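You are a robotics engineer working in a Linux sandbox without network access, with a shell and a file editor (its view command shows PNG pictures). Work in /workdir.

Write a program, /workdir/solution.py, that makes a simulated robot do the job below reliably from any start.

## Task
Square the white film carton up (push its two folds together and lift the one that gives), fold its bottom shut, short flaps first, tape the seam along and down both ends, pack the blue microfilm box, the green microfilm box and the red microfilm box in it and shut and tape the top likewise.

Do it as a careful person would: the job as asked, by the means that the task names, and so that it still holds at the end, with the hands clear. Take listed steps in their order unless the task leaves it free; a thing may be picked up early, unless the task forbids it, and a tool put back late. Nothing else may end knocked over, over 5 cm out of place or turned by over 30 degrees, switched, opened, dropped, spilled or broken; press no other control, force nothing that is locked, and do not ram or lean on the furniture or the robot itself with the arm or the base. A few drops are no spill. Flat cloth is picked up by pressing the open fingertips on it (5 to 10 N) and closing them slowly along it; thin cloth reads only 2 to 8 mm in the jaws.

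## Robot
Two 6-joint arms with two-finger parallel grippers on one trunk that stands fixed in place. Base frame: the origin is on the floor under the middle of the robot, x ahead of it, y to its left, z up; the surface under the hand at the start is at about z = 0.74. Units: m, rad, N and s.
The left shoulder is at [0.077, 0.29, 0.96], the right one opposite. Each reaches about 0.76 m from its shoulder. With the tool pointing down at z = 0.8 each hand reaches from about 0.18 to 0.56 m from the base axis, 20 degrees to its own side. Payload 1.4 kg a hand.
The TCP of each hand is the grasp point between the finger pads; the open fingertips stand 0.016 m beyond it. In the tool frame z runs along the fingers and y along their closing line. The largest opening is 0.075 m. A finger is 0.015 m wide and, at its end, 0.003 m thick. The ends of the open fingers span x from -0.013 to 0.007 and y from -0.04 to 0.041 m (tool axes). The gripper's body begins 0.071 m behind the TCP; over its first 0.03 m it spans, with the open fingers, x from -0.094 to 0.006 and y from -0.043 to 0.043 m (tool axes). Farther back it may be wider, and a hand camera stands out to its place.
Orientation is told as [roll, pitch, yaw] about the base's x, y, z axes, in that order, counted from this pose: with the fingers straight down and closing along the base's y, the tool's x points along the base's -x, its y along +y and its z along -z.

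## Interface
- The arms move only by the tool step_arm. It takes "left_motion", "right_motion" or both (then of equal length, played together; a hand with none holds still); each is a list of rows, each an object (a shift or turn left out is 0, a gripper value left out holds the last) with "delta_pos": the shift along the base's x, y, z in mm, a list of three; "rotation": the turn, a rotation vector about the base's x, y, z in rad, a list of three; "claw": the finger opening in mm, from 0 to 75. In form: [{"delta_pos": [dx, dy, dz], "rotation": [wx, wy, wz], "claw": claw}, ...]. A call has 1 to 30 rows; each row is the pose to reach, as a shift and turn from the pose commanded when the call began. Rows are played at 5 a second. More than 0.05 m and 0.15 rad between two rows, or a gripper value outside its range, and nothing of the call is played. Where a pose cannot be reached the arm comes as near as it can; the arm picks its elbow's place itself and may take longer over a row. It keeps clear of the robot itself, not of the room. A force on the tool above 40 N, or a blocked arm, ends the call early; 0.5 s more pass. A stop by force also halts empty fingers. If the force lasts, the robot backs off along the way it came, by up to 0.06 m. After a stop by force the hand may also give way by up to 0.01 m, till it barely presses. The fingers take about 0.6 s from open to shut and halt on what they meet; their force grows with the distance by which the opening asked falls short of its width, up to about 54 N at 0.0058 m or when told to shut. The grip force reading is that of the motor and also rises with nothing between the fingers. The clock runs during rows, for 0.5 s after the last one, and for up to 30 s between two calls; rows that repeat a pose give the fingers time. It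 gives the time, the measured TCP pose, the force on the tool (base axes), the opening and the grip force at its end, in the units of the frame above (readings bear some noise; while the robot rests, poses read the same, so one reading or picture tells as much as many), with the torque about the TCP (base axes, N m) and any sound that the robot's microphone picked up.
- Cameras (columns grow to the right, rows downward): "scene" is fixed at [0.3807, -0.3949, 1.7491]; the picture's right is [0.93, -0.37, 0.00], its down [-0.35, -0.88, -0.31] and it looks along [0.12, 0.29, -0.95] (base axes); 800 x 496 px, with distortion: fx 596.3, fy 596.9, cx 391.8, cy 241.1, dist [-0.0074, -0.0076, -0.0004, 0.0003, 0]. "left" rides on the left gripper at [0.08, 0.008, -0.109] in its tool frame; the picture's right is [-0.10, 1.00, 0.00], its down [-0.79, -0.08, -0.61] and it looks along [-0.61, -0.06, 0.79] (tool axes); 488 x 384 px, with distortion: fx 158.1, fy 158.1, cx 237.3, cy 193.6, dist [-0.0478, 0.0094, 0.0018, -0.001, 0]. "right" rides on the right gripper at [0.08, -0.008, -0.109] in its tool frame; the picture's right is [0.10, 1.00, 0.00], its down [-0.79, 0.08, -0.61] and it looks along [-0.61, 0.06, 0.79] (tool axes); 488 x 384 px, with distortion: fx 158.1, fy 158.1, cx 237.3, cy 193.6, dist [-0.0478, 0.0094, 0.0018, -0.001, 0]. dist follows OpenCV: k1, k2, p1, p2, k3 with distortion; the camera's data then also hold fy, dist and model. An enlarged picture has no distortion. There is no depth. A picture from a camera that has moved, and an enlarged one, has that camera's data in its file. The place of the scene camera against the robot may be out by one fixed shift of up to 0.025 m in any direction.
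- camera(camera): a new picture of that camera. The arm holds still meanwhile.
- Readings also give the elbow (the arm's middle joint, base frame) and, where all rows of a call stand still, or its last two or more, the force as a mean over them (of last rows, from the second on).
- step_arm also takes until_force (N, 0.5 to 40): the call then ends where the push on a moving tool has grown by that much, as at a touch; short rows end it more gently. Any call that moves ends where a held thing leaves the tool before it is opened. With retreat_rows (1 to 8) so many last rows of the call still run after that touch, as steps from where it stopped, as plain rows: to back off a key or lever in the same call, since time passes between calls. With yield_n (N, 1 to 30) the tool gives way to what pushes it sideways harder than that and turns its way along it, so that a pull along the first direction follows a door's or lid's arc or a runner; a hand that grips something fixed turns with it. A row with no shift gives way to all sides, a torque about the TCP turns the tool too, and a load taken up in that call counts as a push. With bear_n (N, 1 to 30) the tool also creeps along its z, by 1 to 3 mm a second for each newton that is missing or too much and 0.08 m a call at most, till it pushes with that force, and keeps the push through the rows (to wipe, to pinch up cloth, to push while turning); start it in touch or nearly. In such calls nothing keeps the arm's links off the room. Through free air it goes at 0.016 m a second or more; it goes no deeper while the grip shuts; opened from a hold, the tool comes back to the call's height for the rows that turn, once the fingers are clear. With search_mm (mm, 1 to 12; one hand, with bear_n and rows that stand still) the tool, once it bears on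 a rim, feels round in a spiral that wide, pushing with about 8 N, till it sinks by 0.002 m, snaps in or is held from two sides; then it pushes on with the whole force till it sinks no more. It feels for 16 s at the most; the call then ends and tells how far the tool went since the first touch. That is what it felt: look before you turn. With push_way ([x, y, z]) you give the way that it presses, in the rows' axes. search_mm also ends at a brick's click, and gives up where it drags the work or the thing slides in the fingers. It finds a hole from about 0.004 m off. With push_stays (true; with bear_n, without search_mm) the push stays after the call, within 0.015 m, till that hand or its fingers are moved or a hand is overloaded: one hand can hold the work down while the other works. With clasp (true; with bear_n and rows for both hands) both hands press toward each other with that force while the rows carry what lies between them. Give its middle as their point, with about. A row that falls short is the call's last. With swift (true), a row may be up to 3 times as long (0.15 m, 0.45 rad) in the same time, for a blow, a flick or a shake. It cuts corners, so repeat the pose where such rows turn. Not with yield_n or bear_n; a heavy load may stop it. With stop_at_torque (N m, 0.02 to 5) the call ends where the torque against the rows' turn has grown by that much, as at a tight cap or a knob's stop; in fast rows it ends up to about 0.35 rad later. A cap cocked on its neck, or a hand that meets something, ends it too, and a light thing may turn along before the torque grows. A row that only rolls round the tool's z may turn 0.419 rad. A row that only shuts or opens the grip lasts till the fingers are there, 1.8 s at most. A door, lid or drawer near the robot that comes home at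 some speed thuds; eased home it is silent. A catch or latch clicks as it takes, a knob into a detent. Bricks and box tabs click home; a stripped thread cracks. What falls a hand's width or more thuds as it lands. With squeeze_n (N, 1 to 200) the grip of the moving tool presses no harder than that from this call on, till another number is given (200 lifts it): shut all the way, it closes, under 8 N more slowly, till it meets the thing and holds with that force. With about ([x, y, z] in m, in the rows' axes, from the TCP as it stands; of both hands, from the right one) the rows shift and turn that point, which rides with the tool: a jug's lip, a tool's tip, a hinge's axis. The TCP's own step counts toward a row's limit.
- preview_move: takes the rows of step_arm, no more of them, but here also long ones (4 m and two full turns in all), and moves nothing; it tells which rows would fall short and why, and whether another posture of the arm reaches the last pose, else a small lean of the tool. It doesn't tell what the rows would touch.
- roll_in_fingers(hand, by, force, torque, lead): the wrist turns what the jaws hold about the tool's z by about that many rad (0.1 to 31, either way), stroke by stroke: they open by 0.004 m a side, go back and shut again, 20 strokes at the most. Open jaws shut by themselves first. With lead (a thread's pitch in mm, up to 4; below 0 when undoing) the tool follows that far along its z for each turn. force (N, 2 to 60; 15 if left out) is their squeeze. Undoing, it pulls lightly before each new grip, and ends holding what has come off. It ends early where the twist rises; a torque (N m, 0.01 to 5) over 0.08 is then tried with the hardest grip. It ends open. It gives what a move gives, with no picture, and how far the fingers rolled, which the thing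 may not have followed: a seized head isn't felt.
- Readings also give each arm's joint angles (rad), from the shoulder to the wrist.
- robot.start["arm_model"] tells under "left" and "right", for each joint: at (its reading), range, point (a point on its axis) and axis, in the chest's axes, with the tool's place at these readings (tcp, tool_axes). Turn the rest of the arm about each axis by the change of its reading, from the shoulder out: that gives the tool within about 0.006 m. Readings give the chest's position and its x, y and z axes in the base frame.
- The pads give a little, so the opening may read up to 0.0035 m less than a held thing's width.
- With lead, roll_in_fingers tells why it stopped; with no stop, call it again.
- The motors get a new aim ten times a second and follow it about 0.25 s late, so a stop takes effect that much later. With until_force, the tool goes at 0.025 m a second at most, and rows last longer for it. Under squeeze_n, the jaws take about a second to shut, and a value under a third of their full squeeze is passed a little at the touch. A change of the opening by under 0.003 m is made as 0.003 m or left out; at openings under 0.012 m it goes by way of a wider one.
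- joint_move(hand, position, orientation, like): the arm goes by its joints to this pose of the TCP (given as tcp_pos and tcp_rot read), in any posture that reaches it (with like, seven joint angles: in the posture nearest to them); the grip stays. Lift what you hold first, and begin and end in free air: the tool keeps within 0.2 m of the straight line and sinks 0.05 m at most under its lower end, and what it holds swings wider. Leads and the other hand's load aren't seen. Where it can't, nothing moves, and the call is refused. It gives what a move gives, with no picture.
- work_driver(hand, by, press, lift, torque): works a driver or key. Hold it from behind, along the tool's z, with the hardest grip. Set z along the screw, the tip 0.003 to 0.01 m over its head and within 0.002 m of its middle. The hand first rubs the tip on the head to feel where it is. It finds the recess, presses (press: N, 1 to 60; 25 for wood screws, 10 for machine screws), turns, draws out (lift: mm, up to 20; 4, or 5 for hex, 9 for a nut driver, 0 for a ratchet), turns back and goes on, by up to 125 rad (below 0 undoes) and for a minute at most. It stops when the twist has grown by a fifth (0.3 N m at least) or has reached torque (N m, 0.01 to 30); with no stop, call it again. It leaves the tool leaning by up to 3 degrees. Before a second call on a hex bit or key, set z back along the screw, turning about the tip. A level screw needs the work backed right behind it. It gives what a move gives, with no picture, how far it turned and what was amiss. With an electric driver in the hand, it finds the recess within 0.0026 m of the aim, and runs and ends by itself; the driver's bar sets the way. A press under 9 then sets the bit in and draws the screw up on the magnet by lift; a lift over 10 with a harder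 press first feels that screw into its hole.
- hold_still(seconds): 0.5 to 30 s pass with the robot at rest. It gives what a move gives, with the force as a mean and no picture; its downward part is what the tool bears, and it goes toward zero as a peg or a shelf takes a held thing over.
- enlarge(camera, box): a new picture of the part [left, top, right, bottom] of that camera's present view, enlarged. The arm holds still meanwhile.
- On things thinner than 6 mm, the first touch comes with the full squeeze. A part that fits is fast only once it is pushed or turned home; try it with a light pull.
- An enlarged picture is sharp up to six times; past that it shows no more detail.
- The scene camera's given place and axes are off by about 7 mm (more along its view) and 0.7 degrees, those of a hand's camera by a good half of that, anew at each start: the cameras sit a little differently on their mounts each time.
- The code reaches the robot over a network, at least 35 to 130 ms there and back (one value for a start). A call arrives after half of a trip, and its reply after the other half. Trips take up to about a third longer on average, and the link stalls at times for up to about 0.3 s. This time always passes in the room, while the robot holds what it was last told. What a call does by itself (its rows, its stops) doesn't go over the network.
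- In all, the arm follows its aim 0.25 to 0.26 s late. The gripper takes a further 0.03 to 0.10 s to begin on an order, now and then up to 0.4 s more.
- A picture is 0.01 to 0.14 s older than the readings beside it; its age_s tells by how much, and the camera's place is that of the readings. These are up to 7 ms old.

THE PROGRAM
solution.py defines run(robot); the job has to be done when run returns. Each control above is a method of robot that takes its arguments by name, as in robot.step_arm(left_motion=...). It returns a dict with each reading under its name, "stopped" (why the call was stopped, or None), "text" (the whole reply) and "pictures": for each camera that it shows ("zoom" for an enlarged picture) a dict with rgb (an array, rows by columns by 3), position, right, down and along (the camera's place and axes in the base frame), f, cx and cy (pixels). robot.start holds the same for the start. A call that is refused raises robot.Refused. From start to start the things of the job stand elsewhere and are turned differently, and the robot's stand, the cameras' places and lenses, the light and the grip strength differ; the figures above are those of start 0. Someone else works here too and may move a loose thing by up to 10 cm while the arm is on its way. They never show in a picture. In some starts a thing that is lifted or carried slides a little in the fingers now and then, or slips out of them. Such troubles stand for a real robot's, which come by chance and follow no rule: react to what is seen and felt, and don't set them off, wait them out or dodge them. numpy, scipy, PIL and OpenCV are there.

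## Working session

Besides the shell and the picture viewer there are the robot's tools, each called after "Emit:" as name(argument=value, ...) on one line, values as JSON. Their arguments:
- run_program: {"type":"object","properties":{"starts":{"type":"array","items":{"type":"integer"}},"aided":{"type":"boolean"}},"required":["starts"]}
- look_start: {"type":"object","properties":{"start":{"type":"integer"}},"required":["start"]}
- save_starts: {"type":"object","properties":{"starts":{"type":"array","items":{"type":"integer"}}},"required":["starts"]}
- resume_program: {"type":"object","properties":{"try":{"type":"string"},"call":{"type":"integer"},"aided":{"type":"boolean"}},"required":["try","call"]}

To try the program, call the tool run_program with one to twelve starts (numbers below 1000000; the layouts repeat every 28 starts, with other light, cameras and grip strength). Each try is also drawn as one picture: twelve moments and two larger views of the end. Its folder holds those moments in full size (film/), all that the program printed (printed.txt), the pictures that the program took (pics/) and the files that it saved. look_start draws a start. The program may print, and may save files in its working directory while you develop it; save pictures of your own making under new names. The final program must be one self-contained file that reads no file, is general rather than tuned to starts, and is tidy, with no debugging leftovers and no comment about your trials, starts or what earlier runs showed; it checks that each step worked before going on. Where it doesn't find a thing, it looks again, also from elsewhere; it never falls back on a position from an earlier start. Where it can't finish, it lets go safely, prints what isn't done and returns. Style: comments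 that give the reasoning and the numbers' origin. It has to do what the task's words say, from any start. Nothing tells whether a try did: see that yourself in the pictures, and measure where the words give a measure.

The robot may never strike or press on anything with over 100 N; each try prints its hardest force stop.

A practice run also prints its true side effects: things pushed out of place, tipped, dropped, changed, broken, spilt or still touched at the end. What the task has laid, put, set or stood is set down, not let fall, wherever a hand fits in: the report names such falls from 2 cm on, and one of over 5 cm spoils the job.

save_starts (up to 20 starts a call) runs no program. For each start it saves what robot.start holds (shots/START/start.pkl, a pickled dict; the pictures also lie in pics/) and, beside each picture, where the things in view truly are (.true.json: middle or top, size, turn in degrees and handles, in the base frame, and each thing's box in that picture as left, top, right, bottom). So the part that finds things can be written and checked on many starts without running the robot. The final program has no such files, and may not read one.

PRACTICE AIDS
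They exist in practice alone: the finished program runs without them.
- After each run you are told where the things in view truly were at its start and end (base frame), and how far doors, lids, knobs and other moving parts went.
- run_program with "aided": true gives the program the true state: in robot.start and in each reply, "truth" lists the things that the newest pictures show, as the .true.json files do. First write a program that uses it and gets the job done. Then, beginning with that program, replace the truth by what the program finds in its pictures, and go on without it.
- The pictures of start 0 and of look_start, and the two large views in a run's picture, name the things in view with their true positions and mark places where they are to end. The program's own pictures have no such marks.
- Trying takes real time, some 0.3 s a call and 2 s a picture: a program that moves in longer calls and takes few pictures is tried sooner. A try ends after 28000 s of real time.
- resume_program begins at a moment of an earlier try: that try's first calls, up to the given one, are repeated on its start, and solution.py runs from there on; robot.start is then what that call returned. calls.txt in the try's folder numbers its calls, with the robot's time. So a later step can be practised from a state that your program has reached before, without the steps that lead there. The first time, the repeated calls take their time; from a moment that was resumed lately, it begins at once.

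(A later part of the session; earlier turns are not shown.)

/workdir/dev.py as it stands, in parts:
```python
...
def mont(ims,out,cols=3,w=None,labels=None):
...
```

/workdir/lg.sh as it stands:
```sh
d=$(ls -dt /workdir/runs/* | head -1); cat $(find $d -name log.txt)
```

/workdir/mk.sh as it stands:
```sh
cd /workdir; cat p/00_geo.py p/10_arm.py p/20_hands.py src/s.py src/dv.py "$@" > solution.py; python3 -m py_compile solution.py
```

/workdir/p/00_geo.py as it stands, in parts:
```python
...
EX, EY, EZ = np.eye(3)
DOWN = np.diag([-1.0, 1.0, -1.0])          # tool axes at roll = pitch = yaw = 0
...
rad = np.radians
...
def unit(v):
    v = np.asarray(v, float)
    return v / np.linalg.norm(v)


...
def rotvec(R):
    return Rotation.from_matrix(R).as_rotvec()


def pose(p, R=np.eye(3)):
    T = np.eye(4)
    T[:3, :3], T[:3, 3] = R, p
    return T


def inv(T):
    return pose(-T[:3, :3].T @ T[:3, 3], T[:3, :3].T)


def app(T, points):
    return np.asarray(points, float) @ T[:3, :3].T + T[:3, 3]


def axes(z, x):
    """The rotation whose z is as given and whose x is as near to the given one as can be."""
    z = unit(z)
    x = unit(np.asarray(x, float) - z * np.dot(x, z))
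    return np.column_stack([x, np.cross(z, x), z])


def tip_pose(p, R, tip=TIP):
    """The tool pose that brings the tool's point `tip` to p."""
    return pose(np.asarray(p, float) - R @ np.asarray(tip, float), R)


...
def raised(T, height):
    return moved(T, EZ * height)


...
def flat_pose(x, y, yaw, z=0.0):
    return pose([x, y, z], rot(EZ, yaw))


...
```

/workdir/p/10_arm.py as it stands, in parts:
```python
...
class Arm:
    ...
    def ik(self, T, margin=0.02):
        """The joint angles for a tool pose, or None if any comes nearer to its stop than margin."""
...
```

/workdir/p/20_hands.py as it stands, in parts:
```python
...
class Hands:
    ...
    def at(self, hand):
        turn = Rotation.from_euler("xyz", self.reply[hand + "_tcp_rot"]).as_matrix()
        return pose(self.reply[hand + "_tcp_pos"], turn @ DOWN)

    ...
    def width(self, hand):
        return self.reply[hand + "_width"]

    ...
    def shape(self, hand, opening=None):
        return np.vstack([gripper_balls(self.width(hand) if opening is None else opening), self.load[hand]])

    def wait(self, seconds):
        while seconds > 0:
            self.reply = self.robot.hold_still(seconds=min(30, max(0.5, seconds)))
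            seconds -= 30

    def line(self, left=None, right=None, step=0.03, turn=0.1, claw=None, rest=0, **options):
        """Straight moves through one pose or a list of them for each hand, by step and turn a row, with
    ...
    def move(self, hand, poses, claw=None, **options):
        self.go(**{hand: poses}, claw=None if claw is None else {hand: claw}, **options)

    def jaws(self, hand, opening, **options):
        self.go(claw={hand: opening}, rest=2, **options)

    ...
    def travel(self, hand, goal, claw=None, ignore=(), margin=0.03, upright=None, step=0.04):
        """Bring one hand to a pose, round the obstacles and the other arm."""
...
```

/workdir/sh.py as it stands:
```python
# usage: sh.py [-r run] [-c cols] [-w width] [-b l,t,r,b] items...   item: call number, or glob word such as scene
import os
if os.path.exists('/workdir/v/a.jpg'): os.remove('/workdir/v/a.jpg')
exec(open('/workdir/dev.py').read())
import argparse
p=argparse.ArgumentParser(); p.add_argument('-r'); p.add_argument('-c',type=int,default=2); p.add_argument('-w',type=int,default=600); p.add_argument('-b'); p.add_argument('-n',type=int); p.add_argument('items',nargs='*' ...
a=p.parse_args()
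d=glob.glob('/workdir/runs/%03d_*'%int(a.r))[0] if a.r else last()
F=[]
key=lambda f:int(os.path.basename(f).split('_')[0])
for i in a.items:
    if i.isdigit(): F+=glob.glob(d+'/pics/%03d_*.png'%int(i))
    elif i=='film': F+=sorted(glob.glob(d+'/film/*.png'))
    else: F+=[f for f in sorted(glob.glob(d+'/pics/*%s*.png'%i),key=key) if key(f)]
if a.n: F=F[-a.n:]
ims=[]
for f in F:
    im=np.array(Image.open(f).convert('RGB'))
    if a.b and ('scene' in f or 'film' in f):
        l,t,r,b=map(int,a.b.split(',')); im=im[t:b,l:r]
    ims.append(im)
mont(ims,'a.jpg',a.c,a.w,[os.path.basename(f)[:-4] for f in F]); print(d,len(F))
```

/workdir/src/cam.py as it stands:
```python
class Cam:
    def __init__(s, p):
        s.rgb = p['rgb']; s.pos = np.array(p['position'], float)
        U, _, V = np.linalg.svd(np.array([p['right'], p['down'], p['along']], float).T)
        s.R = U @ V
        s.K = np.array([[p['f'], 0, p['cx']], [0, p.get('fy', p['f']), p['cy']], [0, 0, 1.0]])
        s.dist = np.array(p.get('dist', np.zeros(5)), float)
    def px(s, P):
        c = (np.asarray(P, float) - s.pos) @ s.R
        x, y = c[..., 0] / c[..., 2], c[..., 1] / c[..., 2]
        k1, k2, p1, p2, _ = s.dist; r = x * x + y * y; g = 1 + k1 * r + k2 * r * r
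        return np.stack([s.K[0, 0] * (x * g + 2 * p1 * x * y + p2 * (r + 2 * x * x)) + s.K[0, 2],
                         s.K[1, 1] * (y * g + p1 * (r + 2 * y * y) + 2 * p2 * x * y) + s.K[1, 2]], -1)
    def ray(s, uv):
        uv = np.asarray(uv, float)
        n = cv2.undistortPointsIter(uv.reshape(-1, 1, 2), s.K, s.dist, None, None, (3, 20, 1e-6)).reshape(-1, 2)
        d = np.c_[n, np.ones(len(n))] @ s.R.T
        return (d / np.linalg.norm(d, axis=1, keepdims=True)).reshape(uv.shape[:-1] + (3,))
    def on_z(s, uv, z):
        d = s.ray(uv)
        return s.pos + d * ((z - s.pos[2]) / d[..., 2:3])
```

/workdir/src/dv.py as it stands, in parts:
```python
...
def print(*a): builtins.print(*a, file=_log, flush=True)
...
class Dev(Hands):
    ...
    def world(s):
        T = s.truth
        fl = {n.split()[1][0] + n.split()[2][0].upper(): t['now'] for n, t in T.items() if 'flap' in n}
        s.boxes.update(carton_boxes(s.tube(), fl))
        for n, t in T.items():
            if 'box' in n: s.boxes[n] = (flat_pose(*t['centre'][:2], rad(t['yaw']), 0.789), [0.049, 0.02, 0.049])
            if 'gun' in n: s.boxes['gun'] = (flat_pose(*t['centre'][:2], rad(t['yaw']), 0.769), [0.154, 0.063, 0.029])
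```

View /workdir/start0/pics/000_scene.png

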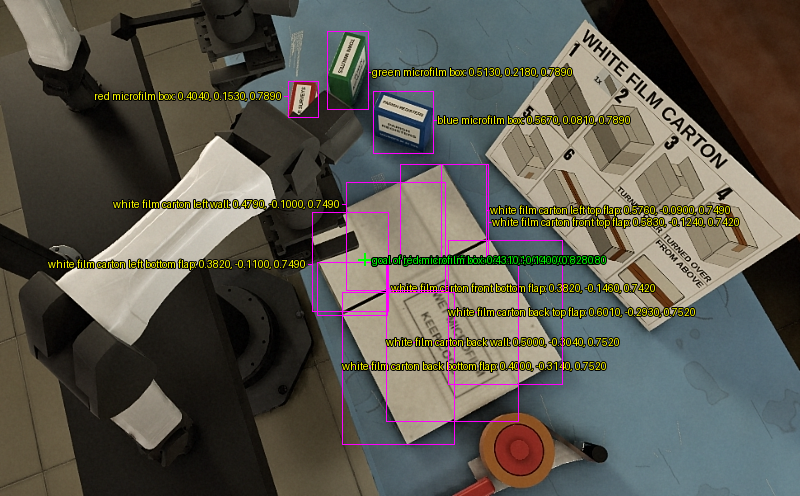

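```bash
cd /workdir; ls runs/*/pics/*zoom* | head -40; ls v
```

```text
runs/003_start2/pics/001_zoom.json
runs/003_start2/pics/001_zoom.png
runs/003_start2/pics/002_zoom.json
runs/003_start2/pics/002_zoom.png
runs/003_start2/pics/003_zoom.json
runs/003_start2/pics/003_zoom.png
runs/004_start2/pics/003_zoom.json
runs/004_start2/pics/003_zoom.png
runs/004_start2/pics/005_zoom.json
runs/004_start2/pics/005_zoom.png
runs/004_start2/pics/008_zoom.json
runs/004_start2/pics/008_zoom.png
runs/005_start5/pics/005_zoom.json
runs/005_start5/pics/005_zoom.png
runs/005_start5/pics/009_zoom.json
runs/005_start5/pics/009_zoom.png
runs/005_start5/pics/012_zoom.json
runs/005_start5/pics/012_zoom.png
runs/005_start5/pics/015_zoom.json
runs/005_start5/pics/015_zoom.png
runs/007_start6/pics/003_zoom.json
runs/007_start6/pics/003_zoom.png
runs/009_start6/pics/003_zoom.json
runs/009_start6/pics/003_zoom.png
runs/009_start6/pics/004_zoom.json
runs/009_start6/pics/004_zoom.png
runs/009_start6/pics/006_zoom.json
runs/009_start6/pics/006_zoom.png
runs/009_start6/pics/007_zoom.json
runs/009_start6/pics/007_zoom.png
runs/009_start6/pics/011_zoom.json
runs/009_start6/pics/011_zoom.png
runs/009_start6/pics/012_zoom.json
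runs/009_start6/pics/012_zoom.png
runs/009_start6/pics/015_zoom.json
runs/009_start6/pics/015_zoom.png
runs/009_start6/pics/016_zoom.json
runs/009_start6/pics/016_zoom.png
runs/010_start6/pics/009_zoom.json
runs/010_start6/pics/009_zoom.png
a.jpg
m0.jpg
m12.jpg
m18.jpg
m24.jpg
m6.jpg
```

```bash
cd /workdir; cat > /tmp/m.py <<'E'
exec(open('/workdir/dev.py').read())
F=sorted(glob.glob('runs/00[345]*/pics/*zoom.png'))
mont(F,'a.jpg',4,400,[f[5:8]+f[-13:-4] for f in F])
E
python3 /tmp/m.py
```

```text
(no output)
```

View /workdir/v/a.jpg

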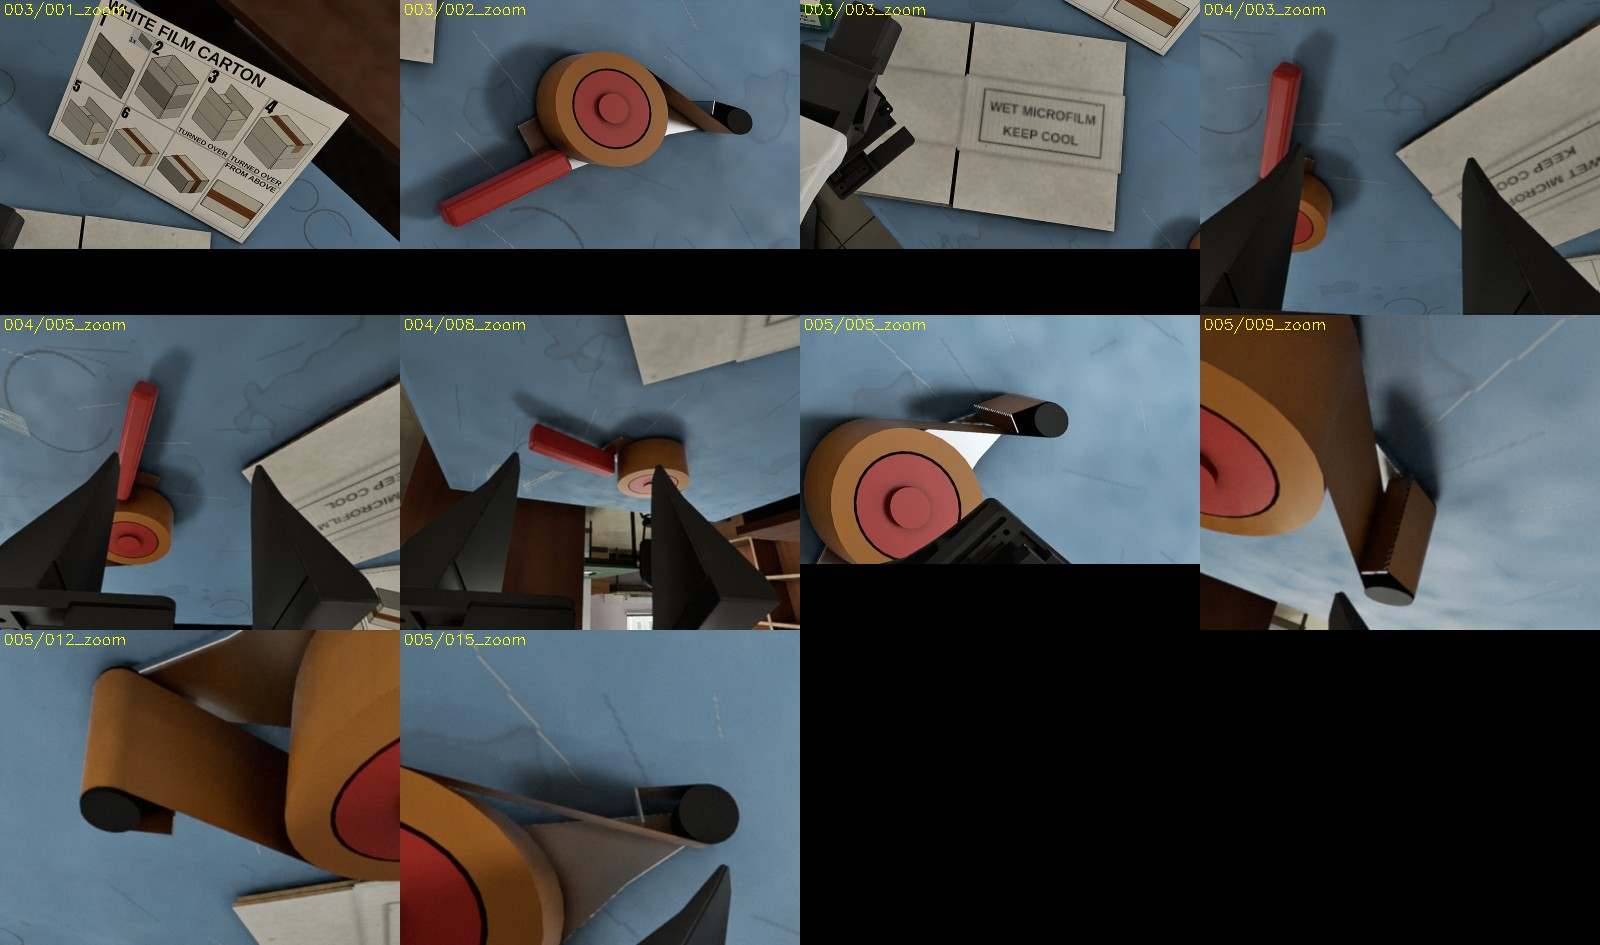

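View /workdir/runs/003_start2/pics/001_zoom.png

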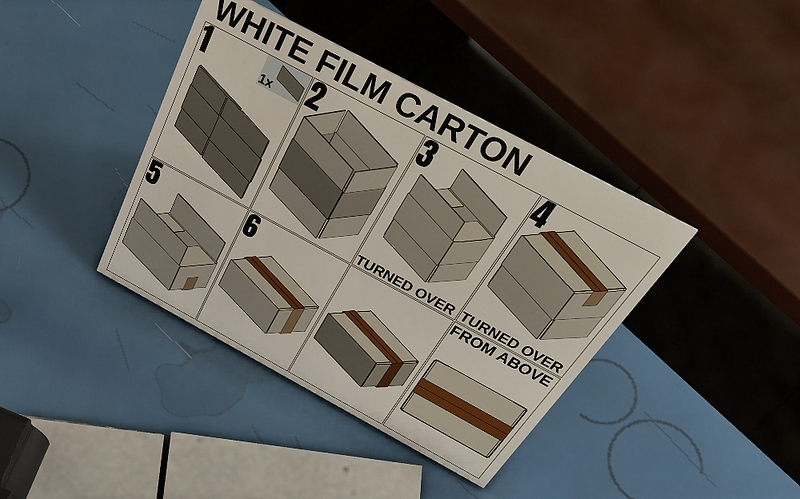

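View /workdir/runs/003_start2/pics/002_zoom.png

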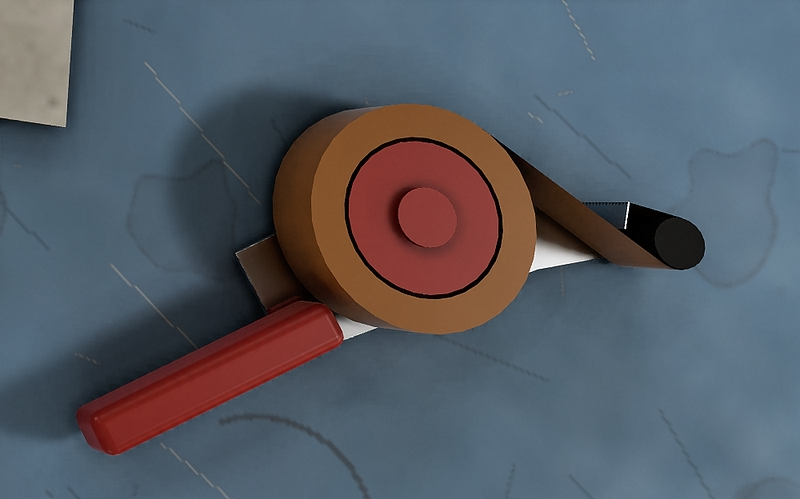

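```bash
cd /workdir; cat > src/gun.py <<'E'
ROLLER=np.array([0.141,-0.05,0.0])
def gun_grasp(flip,xg,al=90,deep=0.008):
    al=rad(al); z=EX*np.cos(al)-EZ*np.sin(al); x=flip*(EX*np.sin(al)+EZ*np.cos(al))
    return pose(np.array([xg,-0.017,0])+z*deep,axes(z,x))
def gun_at(p,t,phi):
    """gun pose with roller centre at p, travel t, lean phi (deg)"""
    phi=rad(phi); return tip_pose(p,axes(np.cross(EZ,t),-EZ*np.cos(phi)-t*np.sin(phi)),ROLLER)
GUN=np.array([(x,-0.017,0,0.016) for x in np.linspace(-0.14,-0.03,6)]+[(0.034+0.03*np.cos(a),0.0075+0.03*np.sin(a),0,0.029) for a in np.arange(8)*np.pi/4]+[(x,y,z,0.0125) for x,y in ((0.141,-0.05),(0.137,-0.03),(0.11,-0.028)) for z in (-0.016,0.016)])
def carried(B,G): return np.c_[app(inv(G),B[:,:3]),B[:,3]]
E
cat > /tmp/t.py <<'E'
exec(open('/workdir/dev.py').read()); exec(open('/workdir/src/gun.py').read())
print(gun_at(np.array([0.45,-0.2,0.8]),EY,0))
a=A['right']; print(np.degrees(a.lo),np.degrees(a.hi))
for psi in (15,45,60,75,90):
    T=flat_pose(0.45,-0.5,rad(psi),0.769)
    print(psi,[None if q is None else np.degrees(q).round() for q in (a.ik(T@gun_grasp(-1,-0.085)),a.ik(T@gun_grasp(1,-0.05)))])
for x in (0.4,0.45,0.5,0.55):
  for phi in (-20,0,20,45):
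    print(x,phi,[None if q is None else np.degrees(q).round() for q in [a.ik(gun_at(np.array([x,y,0.765]),EY,phi)@gun_grasp(1,-0.05)) for y in (-0.35,-0.2,-0.1)]])
E
python3 /tmp/t.py
```

```text
[[ 0.     0.    -1.     0.45 ]
 [-0.    -1.     0.    -0.25 ]
 [-1.     0.     0.     0.941]
 [ 0.     0.     0.     1.   ]]
[-148.  -88.    2.  -88.    2. -118.] [173. 118. 175.  88. 178. 118.]
15 [array([-33.,  47.,  91.,  42.,  90., -48.]), None]
45 [array([-33.,  51.,  83.,  47.,  90., -78.]), array([-40.,  49.,  86.,  45.,  90.,  95.])]
60 [array([-32.,  53.,  78.,  49.,  90., -92.]), array([-39.,  54.,  76.,  50.,  90.,  81.])]
75 [array([ -32.,   55.,   74.,   51.,   90., -107.]), array([-38.,  60.,  65.,  55.,  90.,  67.])]
90 [None, array([-36.,  65.,  55.,  60.,  90.,  54.])]
0.4 -20 [array([-42.,  16., 160., -86.,  48.,  20.]), None, None]
0.4 0 [array([-25.,  -2., 169., -76.,  65.,  -0.]), array([ 20.,  -4., 170., -76., 110.,   0.]), array([ 43.,   7., 158., -75., 133.,   0.])]
0.4 20 [array([ -0.,  -5., 173., -77.,  90., -20.]), array([ 39.,   6., 161., -77., 129., -20.]), array([ 54.,  18., 144., -72., 144., -20.])]
0.4 45 [None, array([ 53.,  28., 146., -84., 143., -45.]), array([ 62.,  38., 124., -72., 152., -45.])]
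0.45 -20 [array([-35.,  20., 151., -81.,  55.,  20.]), array([ -3.,  14., 163., -87.,  87.,  20.]), array([ 21.,  16., 159., -85., 111.,  20.])]
0.45 0 [array([-20.,   7., 158., -75.,  70.,  -0.]), array([ 16.,   6., 160., -76., 106.,   0.]), array([ 36.,  14., 149., -73., 126.,   0.])]
0.45 20 [array([ -0.,   5., 162., -77.,  90., -20.]), array([ 33.,  13., 152., -75., 123., -20.]), array([ 47.,  23., 136., -69., 137., -20.])]
0.45 45 [None, array([ 46.,  32., 138., -80., 136., -45.]), array([ 56.,  41., 117., -68., 146., -45.])]
0.5 -20 [array([-30.,  26., 141., -76.,  60.,  20.]), array([ -2.,  20., 151., -81.,  88.,  20.]), array([ 17.,  22., 148., -80., 107.,  20.])]
0.5 0 [array([-16.,  15., 147., -72.,  74.,  -0.]), array([ 13.,  14., 148., -73., 103.,   0.]), array([ 31.,  20., 139., -69., 121.,   0.])]
0.5 20 [array([ -0.,  14., 150., -74.,  90., -20.]), array([ 28.,  19., 141., -71., 118., -20.]), array([ 41.,  28., 127., -65., 132., -20.])]
0.5 45 [array([ 18.,  28., 148., -85., 108., -45.]), array([ 41.,  36., 129., -74., 131., -45.]), array([ 51.,  45., 109., -63., 141., -45.])]
0.55 -20 [array([-26.,  31., 129., -71.,  64.,  20.]), array([ -2.,  26., 139., -75.,  88.,  20.]), array([ 15.,  28., 136., -74., 105.,  20.])]
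0.55 0 [array([-14.,  22., 136., -68.,  76.,  -0.]), array([ 11.,  22., 137., -68., 101.,   0.]), array([ 27.,  27., 128., -65., 117.,   0.])]
0.55 20 [array([ -0.,  21., 138., -70.,  90., -20.]), array([ 24.,  26., 130., -66., 114., -20.]), array([ 37.,  34., 116., -60., 127., -20.])]
0.55 45 [array([ 16.,  33., 136., -78., 106., -45.]), array([ 36.,  41., 118., -69., 126., -45.]), array([ 46.,  50.,  98., -58., 136., -45.])]
```

```bash
cd /workdir; cat > e16.py <<'E'
def gun_pose(b):
    t=b.truth['tape gun'] if 'tape gun' in b.truth else [t for n,t in b.truth.items() if 'gun' in n][0]
    return flat_pose(*t['centre'][:2],rad(t['yaw']),0.769)
def ft(b,h): print('   F',np.array(b.reply[h+'_ft_force']),np.array(b.reply[h+'_ft_torque']),'w',b.width(h),'rot lag',np.degrees(rotvec(b.at(h)[:3,:3]@b.aim[h][:3,:3].T)).round(1))
def run(robot):
    b=Dev(robot); h='right'
    b.travel('left',pose([0.25,0.4,1.0],DOWN),ignore=())
    b.travel(h,pose([0.28,-0.3,1.02],DOWN)); b.F('start'); b.world(); print([t for n,t in b.truth.items() if 'gun' in n])
    T=gun_pose(b); G=gun_grasp(-1,-0.085)
    b.travel(h,raised(T@G,0.07),0.06); ft(b,h); b.move(h,T@G,step=0.01); b.jaws(h,0); b.F('grip'); ft(b,h)
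    b.move(h,raised(T@G,0.04),step=0.01,rest=3); b.F('lift'); ft(b,h)
    T2=flat_pose(0.42,-0.6,rad(50),0.769)
    b.move(h,raised(T2@G,0.04)); b.move(h,T2@G,step=0.008); b.jaws(h,0.06); b.move(h,raised(T2@G,0.09)); b.F('put'); b.world()
    T=gun_pose(b); G=gun_grasp(1,-0.05)
    b.travel(h,raised(T@G,0.07),0.06); b.move(h,T@G,step=0.01); b.jaws(h,0); b.F('grip'); ft(b,h)
    b.move(h,raised(T@G,0.1),step=0.015,rest=3); b.F('lift'); ft(b,h)
    del b.boxes['gun']; b.load[h]=carried(GUN,G)
    b.boxes={k:v for k,v in b.boxes.items() if k[0]!='c' or k=='chest'}
    b.travel(h,gun_at(np.array([0.5,-0.33,0.82]),EY,15)@G); b.wait(1); b.F('upright'); ft(b,h)
E
sh mk.sh src/gun.py e16.py
```

```text
(no output)
```

Emit:
run_program(starts=[27], aided=true)

```text
start 27: the program ran to its end; ended at 43 s after 38 calls; force stops 0; side effects: film tape gun is still touched; picture: runs/029_start27/film.png
truly, at the start (base frame, m): white film carton middle [0.47, -0.134, 0.742], turned -98.0 degrees; blue microfilm box middle [0.436, 0.24, 0.789], turned 102.0 degrees; white film carton inside top [0.419, -0.126, 0.828], turned -98.0 degrees; green microfilm box middle [0.547, 0.079, 0.789], turned 19.0 degrees; red microfilm box middle [0.672, 0.229, 0.789], turned 69.0 degrees; white film carton left bottom flap middle [0.379, -0.085, 0.749], turned to 0.0 degrees (shut 90.0, open 0.0); white film carton front bottom flap middle [0.37, -0.12, 0.742], turned to 0.0 degrees (shut 90.0, open 0.0); white film carton back bottom flap middle [0.346, -0.288, 0.752], turned to 0.0 degrees (shut 90.0, open 0.0); white film carton left wall middle [0.475, -0.099, 0.749], turned to 2.0 degrees (shut 90.0, open 0.0); white film carton back wall middle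 [0.447, -0.302, 0.752], turned to 178.0 degrees (shut 90.0, open 0.0); white film carton left top flap middle [0.572, -0.112, 0.749], turned to 0.0 degrees (shut 90.0, open 0.0); white film carton front top flap middle [0.571, -0.148, 0.742], turned to 0.0 degrees (shut 90.0, open 0.0); white film carton back top flap middle [0.547, -0.316, 0.752], turned to 0.0 degrees (shut 90.0, open 0.0)
truly, at the end (base frame, m): white film carton middle [0.47, -0.134, 0.742], turned -98.0 degrees; blue microfilm box middle [0.436, 0.24, 0.789], turned 102.0 degrees; white film carton inside top [0.419, -0.126, 0.828], turned -98.0 degrees; green microfilm box middle [0.547, 0.079, 0.789], turned 19.0 degrees; red microfilm box middle [0.672, 0.229, 0.789], turned 69.0 degrees; red tape gun middle [0.494, -0.337, 0.944], turned -106.0 degrees; white film carton back top flap middle [0.547, -0.316, 0.752], turned to 0.0 degrees (shut 90.0, open 0.0); white film carton back wall middle [0.447, -0.302, 0.752], turned to 178.0 degrees (shut 90.0, open 0.0); white film carton back bottom flap middle [0.346, -0.288, 0.752], turned to 0.0 degrees (shut 90.0, open 0.0); white film carton front top flap middle [0.571, -0.148, 0.742], turned to 0.0 degrees (shut 90.0, open 0.0); white film carton left top flap middle [0.572, -0.112, 0.749], turned to 0.0 degrees (shut 90.0, open 0.0); white film carton left wall middle [0.475, -0.099, 0.749], turned to 2.0 degrees (shut 90.0, open 0.0); white film carton front bottom flap middle [0.37, -0.12, 0.742], turned to 0.0 degrees (shut 90.0, open 0.0); white film carton left bottom flap middle [0.379, -0.085, 0.749], turned to 0.0 degrees (shut 90.0, open 0.0); leaflet middle [0.872, -0.11, 0.873], turned -87.0 degrees
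truly, parts that move: white film carton left bottom flap turns from 90 (shut) to 0 (open) degrees: 0 at the start, 0 to 0 on the way, 0 at the end; white film carton front bottom flap turns from 90 (shut) to 0 (open) degrees: 0 at the start, 0 to 0 on the way, 0 at the end; white film carton back bottom flap turns from 90 (shut) to 0 (open) degrees: 0 at the start, 0 to 0 on the way, 0 at the end; white film carton left wall turns from 90 (shut) to 0 (open) degrees: 2 at the start, 2 to 2 on the way, 2 at the end; white film carton back wall turns from 90 (shut) to 0 (open) degrees: 178 at the start, 178 to 178 on the way, 178 at the end; white film carton left top flap turns from 90 (shut) to 0 (open) degrees: 0 at the start, 0 to 0 on the way, 0 at the end; white film carton front top flap turns from 90 (shut) to 0 (open) degrees: 0 at the start, 0 to 0 on the way, 0 at the end; white film carton back top flap turns from 90 (shut) to 0 (open) degrees: 0 at the start, 0 to 0 on the way, 0 at the end
```

```bash
cd /workdir; sh lg.sh; python3 sh.py -c 3 -w 520 -n 6 scene right; tail -3 $(ls -dt runs/* | head -1)/calls.txt
```

```text
start gun [0.475, -0.504, 0.769] y15 t0 C [0.47, -0.134, 0.742] y-98 t0 t=3.4 [-1. -0. -1.] [ 0. -4.  1.]
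[{'name': 'red tape gun', 'centre': [0.475, -0.504, 0.769], 'size': [0.307, 0.125, 0.058], 'yaw': 15.0, 'tilt': 0, 'foot_top_z': [0.74, 0.798], 'handles': [[0.389, -0.546, 0.769]]}]
   F [-2.2  2.1  1.3] [ 0.02  0.02 -0.05] w 0.0599 rot lag [-0.3 -0.  -0.4]
grip gun [0.475, -0.502, 0.769] y14 t0 C [0.47, -0.134, 0.742] y-98 t0 t=9.8 [-1. -0. -1.] [ 0. -2.  2.]
   F [ 3.  -1.2  0.5] [-0.2  -0.04 -0.03] w 0.0218 rot lag [-0.3  0.1 -0.3]
lift gun [0.47, -0.501, 0.8] y14 t3 C [0.47, -0.134, 0.742] y-98 t0 t=12.1 [-1. -0. -1.] [-5. -0. -3.]
   F [ 3.5 -1.1 -5. ] [-0.15  0.35 -0.03] w 0.0218 rot lag [-0.   1.1 -0.4]
put gun [0.422, -0.6, 0.769] y48 t0 C [0.47, -0.134, 0.742] y-98 t0 t=19.4 [-1. -0. -1.] [ 1.  0. -1.]
grip gun [0.423, -0.6, 0.769] y47 t0 C [0.47, -0.134, 0.742] y-98 t0 t=31.9 [-1. -0. -1.] [ 1. -0.  3.]
   F [ 0.9 -3.5  2. ] [-0.09 -0.14  0.06] w 0.022 rot lag [-0.2 -0.2  0.3]
lift gun [0.422, -0.607, 0.86] y47 t2 C [0.47, -0.134, 0.742] y-98 t0 t=34.7 [-1. -0. -1.] [-1. -6. -3.]
   F [-1.1  1.9 -5.1] [-0.23  0.07 -0.03] w 0.022 rot lag [-1.3  1.  -0.1]
upright gun [0.494, -0.337, 0.944] y-106 t86 C [0.47, -0.134, 0.742] y-98 t0 t=42.5 [-1. -0. -1.] [ -5.   2. -23.]
   F [ 3.8  0.4 -5.2] [0.19 0.03 0.01] w 0.022 rot lag [1.5 4.8 0.1]
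/workdir/runs/029_start27 6
36 42.5 s camera
37 42.6 s camera
38 42.6 s camera
```

View /workdir/v/a.jpg

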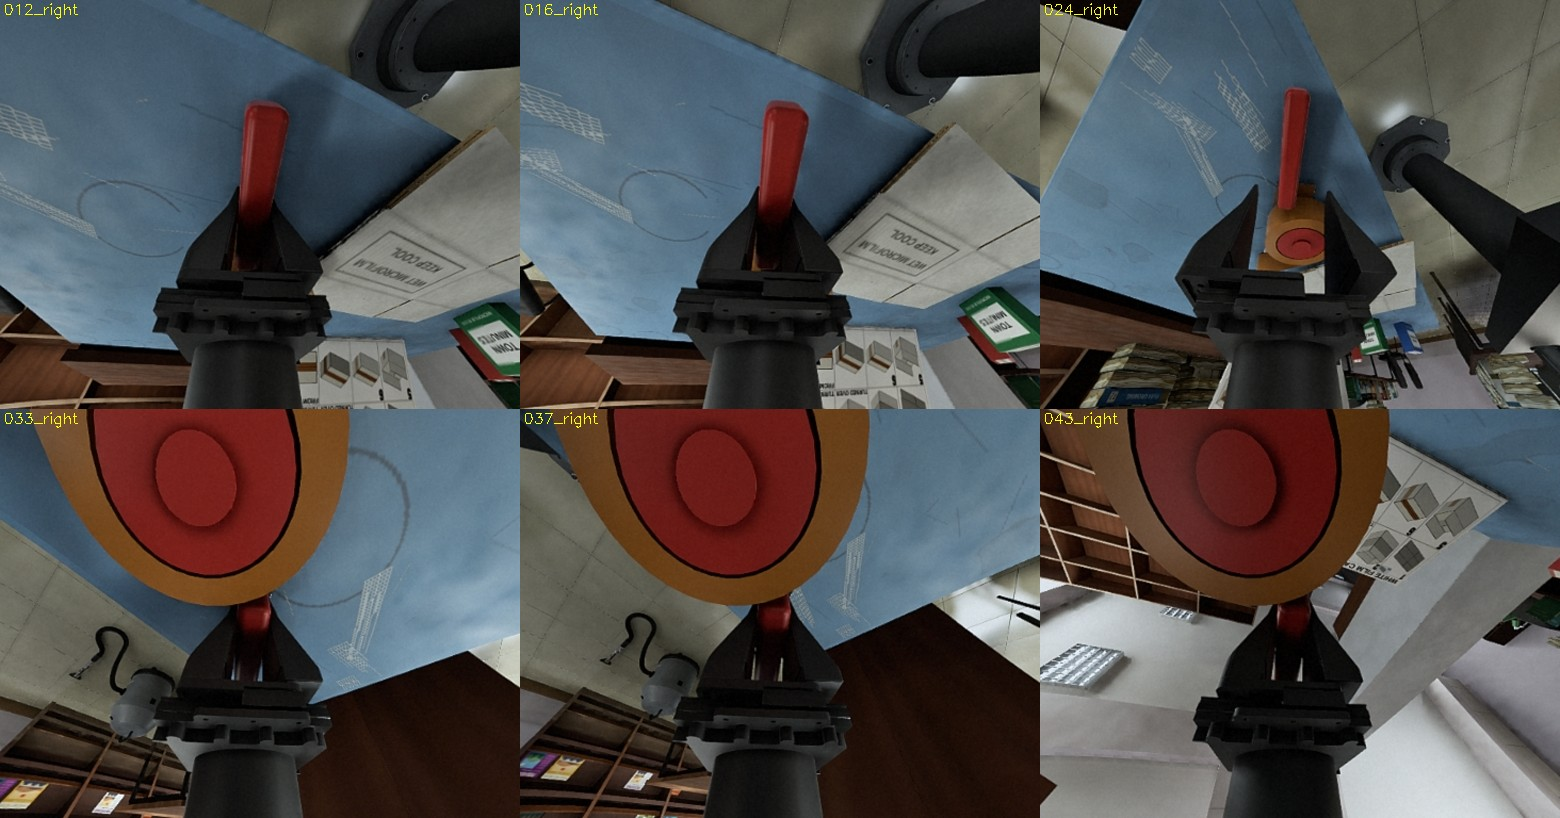

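```bash
cd /workdir; cat >> src/gun.py <<'E'
def ft(b,h): print('   F',np.array(b.reply[h+'_ft_force']),np.array(b.reply[h+'_ft_torque']),'w',b.width(h),'rot lag',np.degrees(rotvec(b.at(h)[:3,:3]@b.aim[h][:3,:3].T)).round(1))
CAM=np.array([0.08,0.0,-0.109]); CAMZ=unit([-0.61,0,0.79])
def zoom_at(b,cam,P,half=60):
    r=b.robot.camera(camera=cam); c=Cam(r['pictures'][cam]); u,v=c.px(P); H,W=c.rgb.shape[:2]
    u=np.clip(u,half,W-half); v=np.clip(v,half*0.75,H-half*0.75)
    return b.robot.enlarge(camera=cam,box=[int(u-half),int(v-half*0.75),int(u+half),int(v+half*0.75)])
E
cat > e17.py <<'E'
def run(robot):
    b=Dev(robot); h='right'; G=gun_grasp(1,-0.05)
    b.aim[h]=gun_at(np.array([0.5,-0.33,0.82]),EY,15)@G
    b.travel('left',pose([0.3,-0.02,0.86],axes([0.5,-0.7,-0.35],[0,0,1]) if 0 else axes([0.45,-0.6,-0.55],[0,0,-1])),0.075)
    def rp(): return app(b.at(h)@inv(G),ROLLER)
    def st(tag):
        b.F(tag,('scene',)); ft(b,h); print('   roller',rp()); zoom_at(b,'left',rp(),70)
    st('start')
    for z in (0.80,0.79,0.78,0.77):
        b.line(right=gun_at(np.array([0.51,-0.33,z]),EY,15)@G,step=0.004,rest=3); st('z %.3f'%z)
    for y in (-0.31,-0.28,-0.23):
        b.line(right=gun_at(np.array([0.51,y,0.77]),EY,15)@G,step=0.005,rest=3); st('y %.3f'%y)
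    b.line(right=gun_at(np.array([0.51,-0.2,0.83]),EY,15)@G,step=0.005,rest=3); st('up')
E
sh mk.sh src/cam.py src/gun.py e17.py
```

```text
(no output)
```

Emit:
resume_program(try="029_start27", call=35, aided=true)

```text
start 27: the program ran to its end; ended at 68 s after 36 calls; force stops 0; side effects: film tape gun is still touched; picture: runs/030_start27/film.png
truly, at the start (base frame, m): white film carton middle [0.47, -0.134, 0.742], turned -98.0 degrees; blue microfilm box middle [0.436, 0.24, 0.789], turned 102.0 degrees; white film carton inside top [0.419, -0.126, 0.828], turned -98.0 degrees; green microfilm box middle [0.547, 0.079, 0.789], turned 19.0 degrees; red microfilm box middle [0.672, 0.229, 0.789], turned 69.0 degrees; white film carton left bottom flap middle [0.379, -0.085, 0.749], turned to 0.0 degrees (shut 90.0, open 0.0); white film carton front bottom flap middle [0.37, -0.12, 0.742], turned to 0.0 degrees (shut 90.0, open 0.0); white film carton back bottom flap middle [0.346, -0.288, 0.752], turned to 0.0 degrees (shut 90.0, open 0.0); white film carton left wall middle [0.475, -0.099, 0.749], turned to 2.0 degrees (shut 90.0, open 0.0); white film carton back wall middle [0.447, -0.302, 0.752], turned to 178.0 degrees (shut 90.0, open 0.0); white film carton left top flap middle [0.572, -0.112, 0.749], turned to 0.0 degrees (shut 90.0, open 0.0); white film carton front top flap middle [0.571, -0.148, 0.742], turned to 0.0 degrees (shut 90.0, open 0.0); white film carton back top flap middle [0.547, -0.316, 0.752], turned to 0.0 degrees (shut 90.0, open 0.0)
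truly, at the end (base frame, m): white film carton middle [0.47, -0.134, 0.742], turned -98.0 degrees; blue microfilm box middle [0.436, 0.24, 0.789], turned 102.0 degrees; white film carton inside top [0.419, -0.126, 0.828], turned -98.0 degrees; green microfilm box middle [0.547, 0.079, 0.789], turned 19.0 degrees; red microfilm box middle [0.672, 0.229, 0.789], turned 69.0 degrees; red tape gun middle [0.507, -0.211, 0.962], turned -97.0 degrees; white film carton left bottom flap middle [0.379, -0.085, 0.749], turned to 0.0 degrees (shut 90.0, open 0.0); white film carton front bottom flap middle [0.37, -0.12, 0.742], turned to -0.0 degrees (shut 90.0, open 0.0); white film carton left wall middle [0.475, -0.099, 0.749], turned to 2.0 degrees (shut 90.0, open 0.0); white film carton front top flap middle [0.571, -0.147, 0.742], turned to 0.0 degrees (shut 90.0, open 0.0); white film carton left top flap middle [0.572, -0.112, 0.749], turned to 0.0 degrees (shut 90.0, open 0.0); white film carton back top flap middle [0.547, -0.316, 0.751], turned to 0.4 degrees (shut 90.0, open 0.0); white film carton back wall middle [0.447, -0.302, 0.752], turned to 178.0 degrees (shut 90.0, open 0.0); white film carton back bottom flap middle [0.346, -0.288, 0.752], turned to 0.0 degrees (shut 90.0, open 0.0); white film carton right bottom flap middle [0.345, -0.323, 0.745], turned to -0.0 degrees (shut 90.0, open 0.0); leaflet middle [0.872, -0.11, 0.873], turned -87.0 degrees
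truly, parts that move: white film carton left bottom flap turns from 90 (shut) to 0 (open) degrees: 0 at the start, 0 to 0 on the way, 0 at the end; white film carton front bottom flap turns from 90 (shut) to 0 (open) degrees: 0 at the start, 0 to 0 on the way, -0 at the end; white film carton back bottom flap turns from 90 (shut) to 0 (open) degrees: 0 at the start, 0 to 0 on the way, 0 at the end; white film carton left wall turns from 90 (shut) to 0 (open) degrees: 2 at the start, 2 to 2 on the way, 2 at the end; white film carton back wall turns from 90 (shut) to 0 (open) degrees: 178 at the start, 178 to 178 on the way, 178 at the end; white film carton left top flap turns from 90 (shut) to 0 (open) degrees: 0 at the start, 0 to 0 on the way, 0 at the end; white film carton front top flap turns from 90 (shut) to 0 (open) degrees: 0 at the start, 0 to 0 on the way, 0 at the end; white film carton back top flap turns from 90 (shut) to 0 (open) degrees: 0 at the start, 0 to 0.4 on the way, 0.4 at the end
```

```bash
cd /workdir; sh lg.sh; python3 sh.py -c 3 -w 520 zoom; tail -3 $(ls -dt runs/* | head -1)/calls.txt
```

```text
start gun [0.494, -0.337, 0.944] y-106 t86 C [0.47, -0.134, 0.742] y-98 t0 t=47.3 [ 3. -2.  3.] [ -5.   2. -23.]
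   F [ 1.9 -0.1 -4.6] [ 0.16 -0.02  0.01] w 0.022 rot lag [1.5 4.7 0.2]
   roller [ 0.479 -0.323  0.798]
z 0.800 gun [0.504, -0.337, 0.927] y-105 t86 C [0.47, -0.134, 0.742] y-98 t0 t=49.8 [ 3. -2.  3.] [ -5.   1. -21.]
   F [-3.2  0.4 -3. ] [0.16 0.01 0.01] w 0.022 rot lag [ 1.4  4.6 -0. ]
   roller [ 0.49  -0.324  0.78 ]
z 0.790 gun [0.505, -0.338, 0.918] y-105 t86 C [0.47, -0.134, 0.742] y-98 t0 t=51.7 [ 3. -2.  3.] [ -5.   0. -20.]
   F [ 0.   0.3 -1.8] [0.16 0.   0.02] w 0.022 rot lag [1.4 4.6 0. ]
   roller [ 0.49  -0.325  0.771]
z 0.780 gun [0.507, -0.338, 0.913] y-100 t87 C [0.47, -0.134, 0.746] y-98 t2 t=53.6 [ 3. -2.  3.] [ -3.  -0. -16.]
   F [ 0.1  1.1 -1.2] [ 0.14  0.09 -0.02] w 0.022 rot lag [ 1.4  3.4 -0.1]
   roller [ 0.495 -0.326  0.765]
z 0.770 gun [0.511, -0.338, 0.912] y-91 t89 C [0.47, -0.134, 0.746] y-98 t2 t=55.6 [ 2. -2.  3.] [-1.  1. -6.]
   F [-0.2 -0.3  2.1] [0.15 0.08 0.06] w 0.022 rot lag [1.4 1.4 0.2]
   roller [ 0.504 -0.324  0.764]
y -0.310 gun [0.511, -0.323, 0.913] y-90 t90 C [0.47, -0.134, 0.746] y-98 t2 t=57.9 [ 2. -2.  3.] [-1. -2. -6.]
   F [-0.1 -0.4 -2.3] [ 0.1  -0.07  0.02] w 0.022 rot lag [ 0.7  1.1 -0.4]
   roller [ 0.505 -0.309  0.764]
y -0.280 gun [0.511, -0.292, 0.915] y-89 t90 C [0.47, -0.134, 0.743] y-98 t1 t=60.4 [ 2. -2.  3.] [-2. -1. -5.]
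   F [-2.6 -1.2 -0.2] [ 0.09 -0.04  0.02] w 0.022 rot lag [ 0.7  1.  -0.1]
   roller [ 0.505 -0.279  0.765]
y -0.230 gun [0.511, -0.241, 0.915] y-88 t90 C [0.47, -0.134, 0.742] y-98 t0 t=63.9 [ 2. -2.  3.] [-2.  1. -5.]
   F [-2.2 -1.4  0.6] [ 0.14 -0.02  0.04] w 0.022 rot lag [0.7 0.9 0.1]
   roller [ 0.505 -0.227  0.765]
up gun [0.507, -0.211, 0.962] y-97 t87 C [0.47, -0.134, 0.742] y-98 t0 t=68.0 [ 2. -2.  3.] [ -4.   1. -17.]
   F [ 0.9 -0.3 -5.5] [ 0.17 -0.06  0.02] w 0.022 rot lag [-0.3  3.5  0.2]
   roller [ 0.495 -0.201  0.814]
/workdir/runs/030_start27 9
69 68.1 s camera
70 68.2 s camera
71 68.2 s enlarge
```

View /workdir/v/a.jpg

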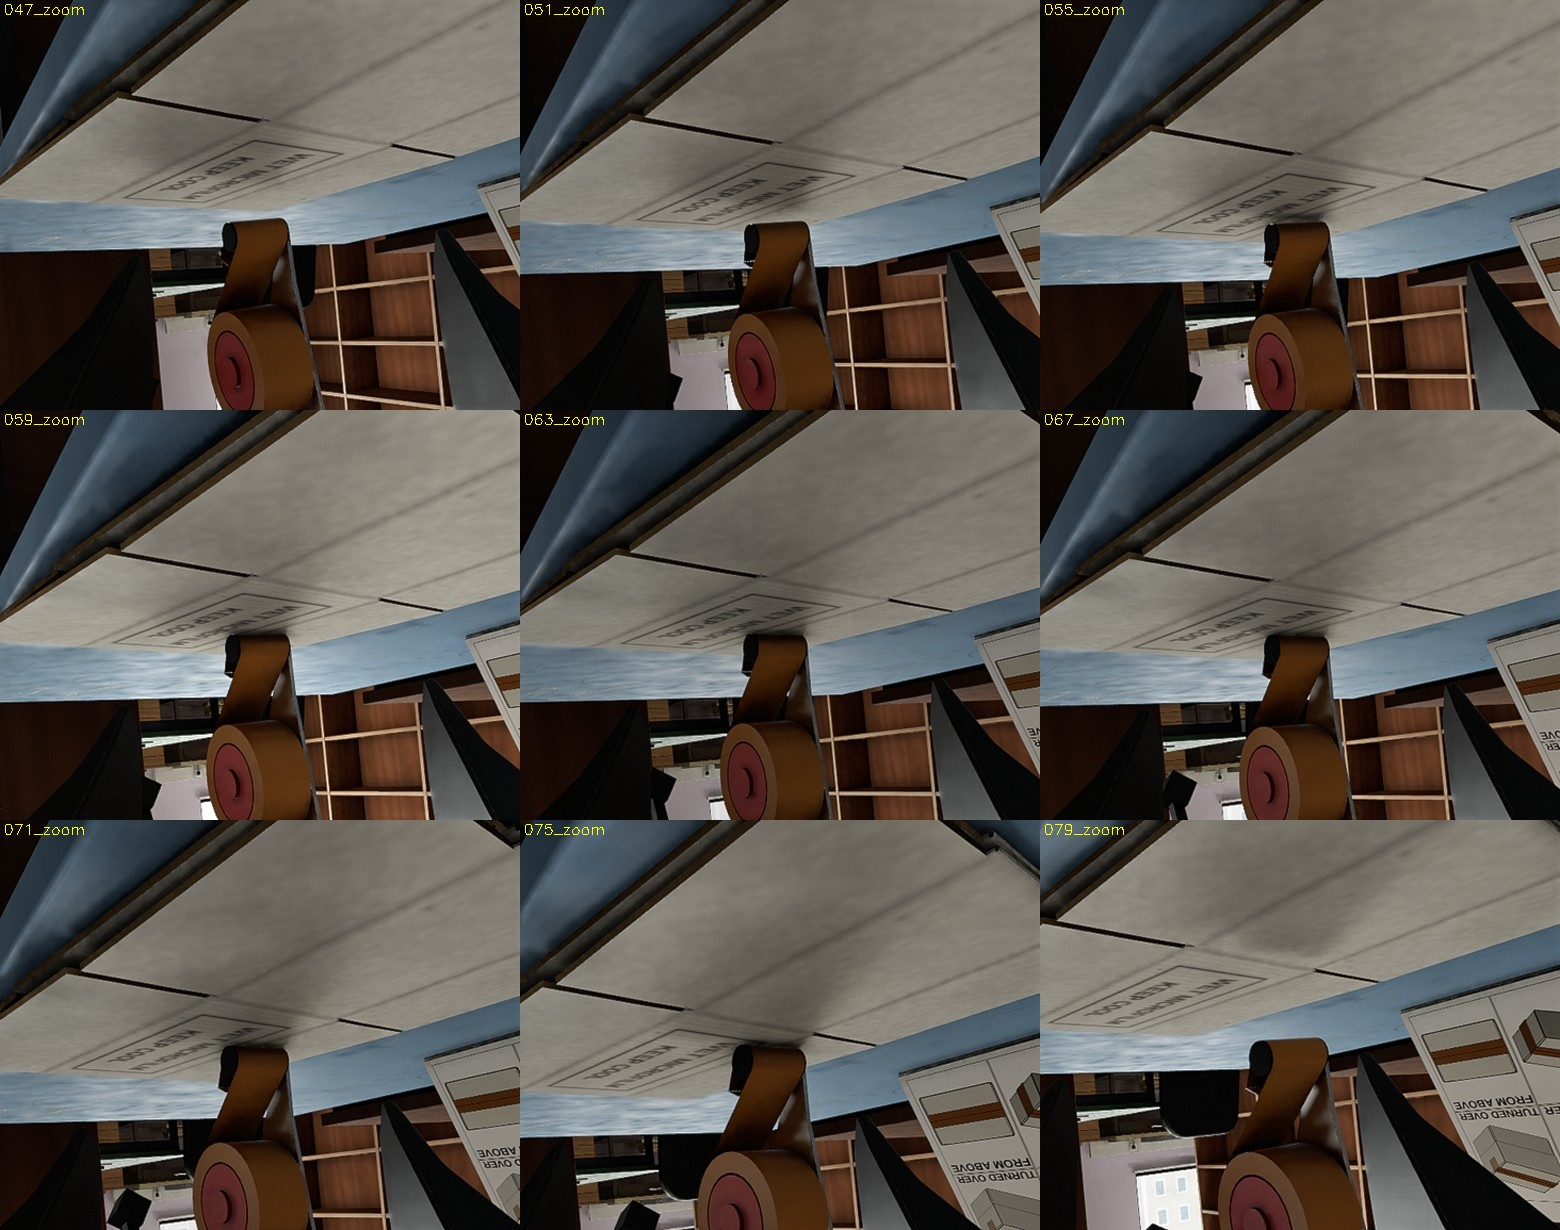

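```bash
cd /workdir; cat > e17.py <<'E'
def run(robot):
    b=Dev(robot); h='right'; G=gun_grasp(1,-0.05)
    b.aim[h]=gun_at(np.array([0.5,-0.33,0.82]),EY,15)@G
    b.travel('left',pose([0.3,-0.02,0.86],axes([0.45,-0.6,-0.55],[0,0,-1])),0.075)
    def rp(): return app(b.at(h)@inv(G),ROLLER)
    def st(tag):
        b.F(tag,('scene',)); ft(b,h); print('   roller',rp()); zoom_at(b,'left',rp(),50)
    def go(y,z,phi,step=0.005): b.line(right=gun_at(np.array([0.48,y,z]),EY,phi)@G,step=step,turn=0.04,rest=3)
    go(-0.36,0.81,15,0.02)
    go(-0.36,0.75,15); st('press')
    go(-0.32,0.75,15); st('moved')
    go(-0.32,0.75,0); st('lean 0')
    go(-0.28,0.75,0); st('moved')
    go(-0.24,0.75,10); st('moved')
    go(-0.22,0.83,10); st('up')
    zoom_at(b,'scene',[0.48,-0.3,0.755],100)
E
sh mk.sh src/cam.py src/gun.py e17.py
```

```text
(no output)
```

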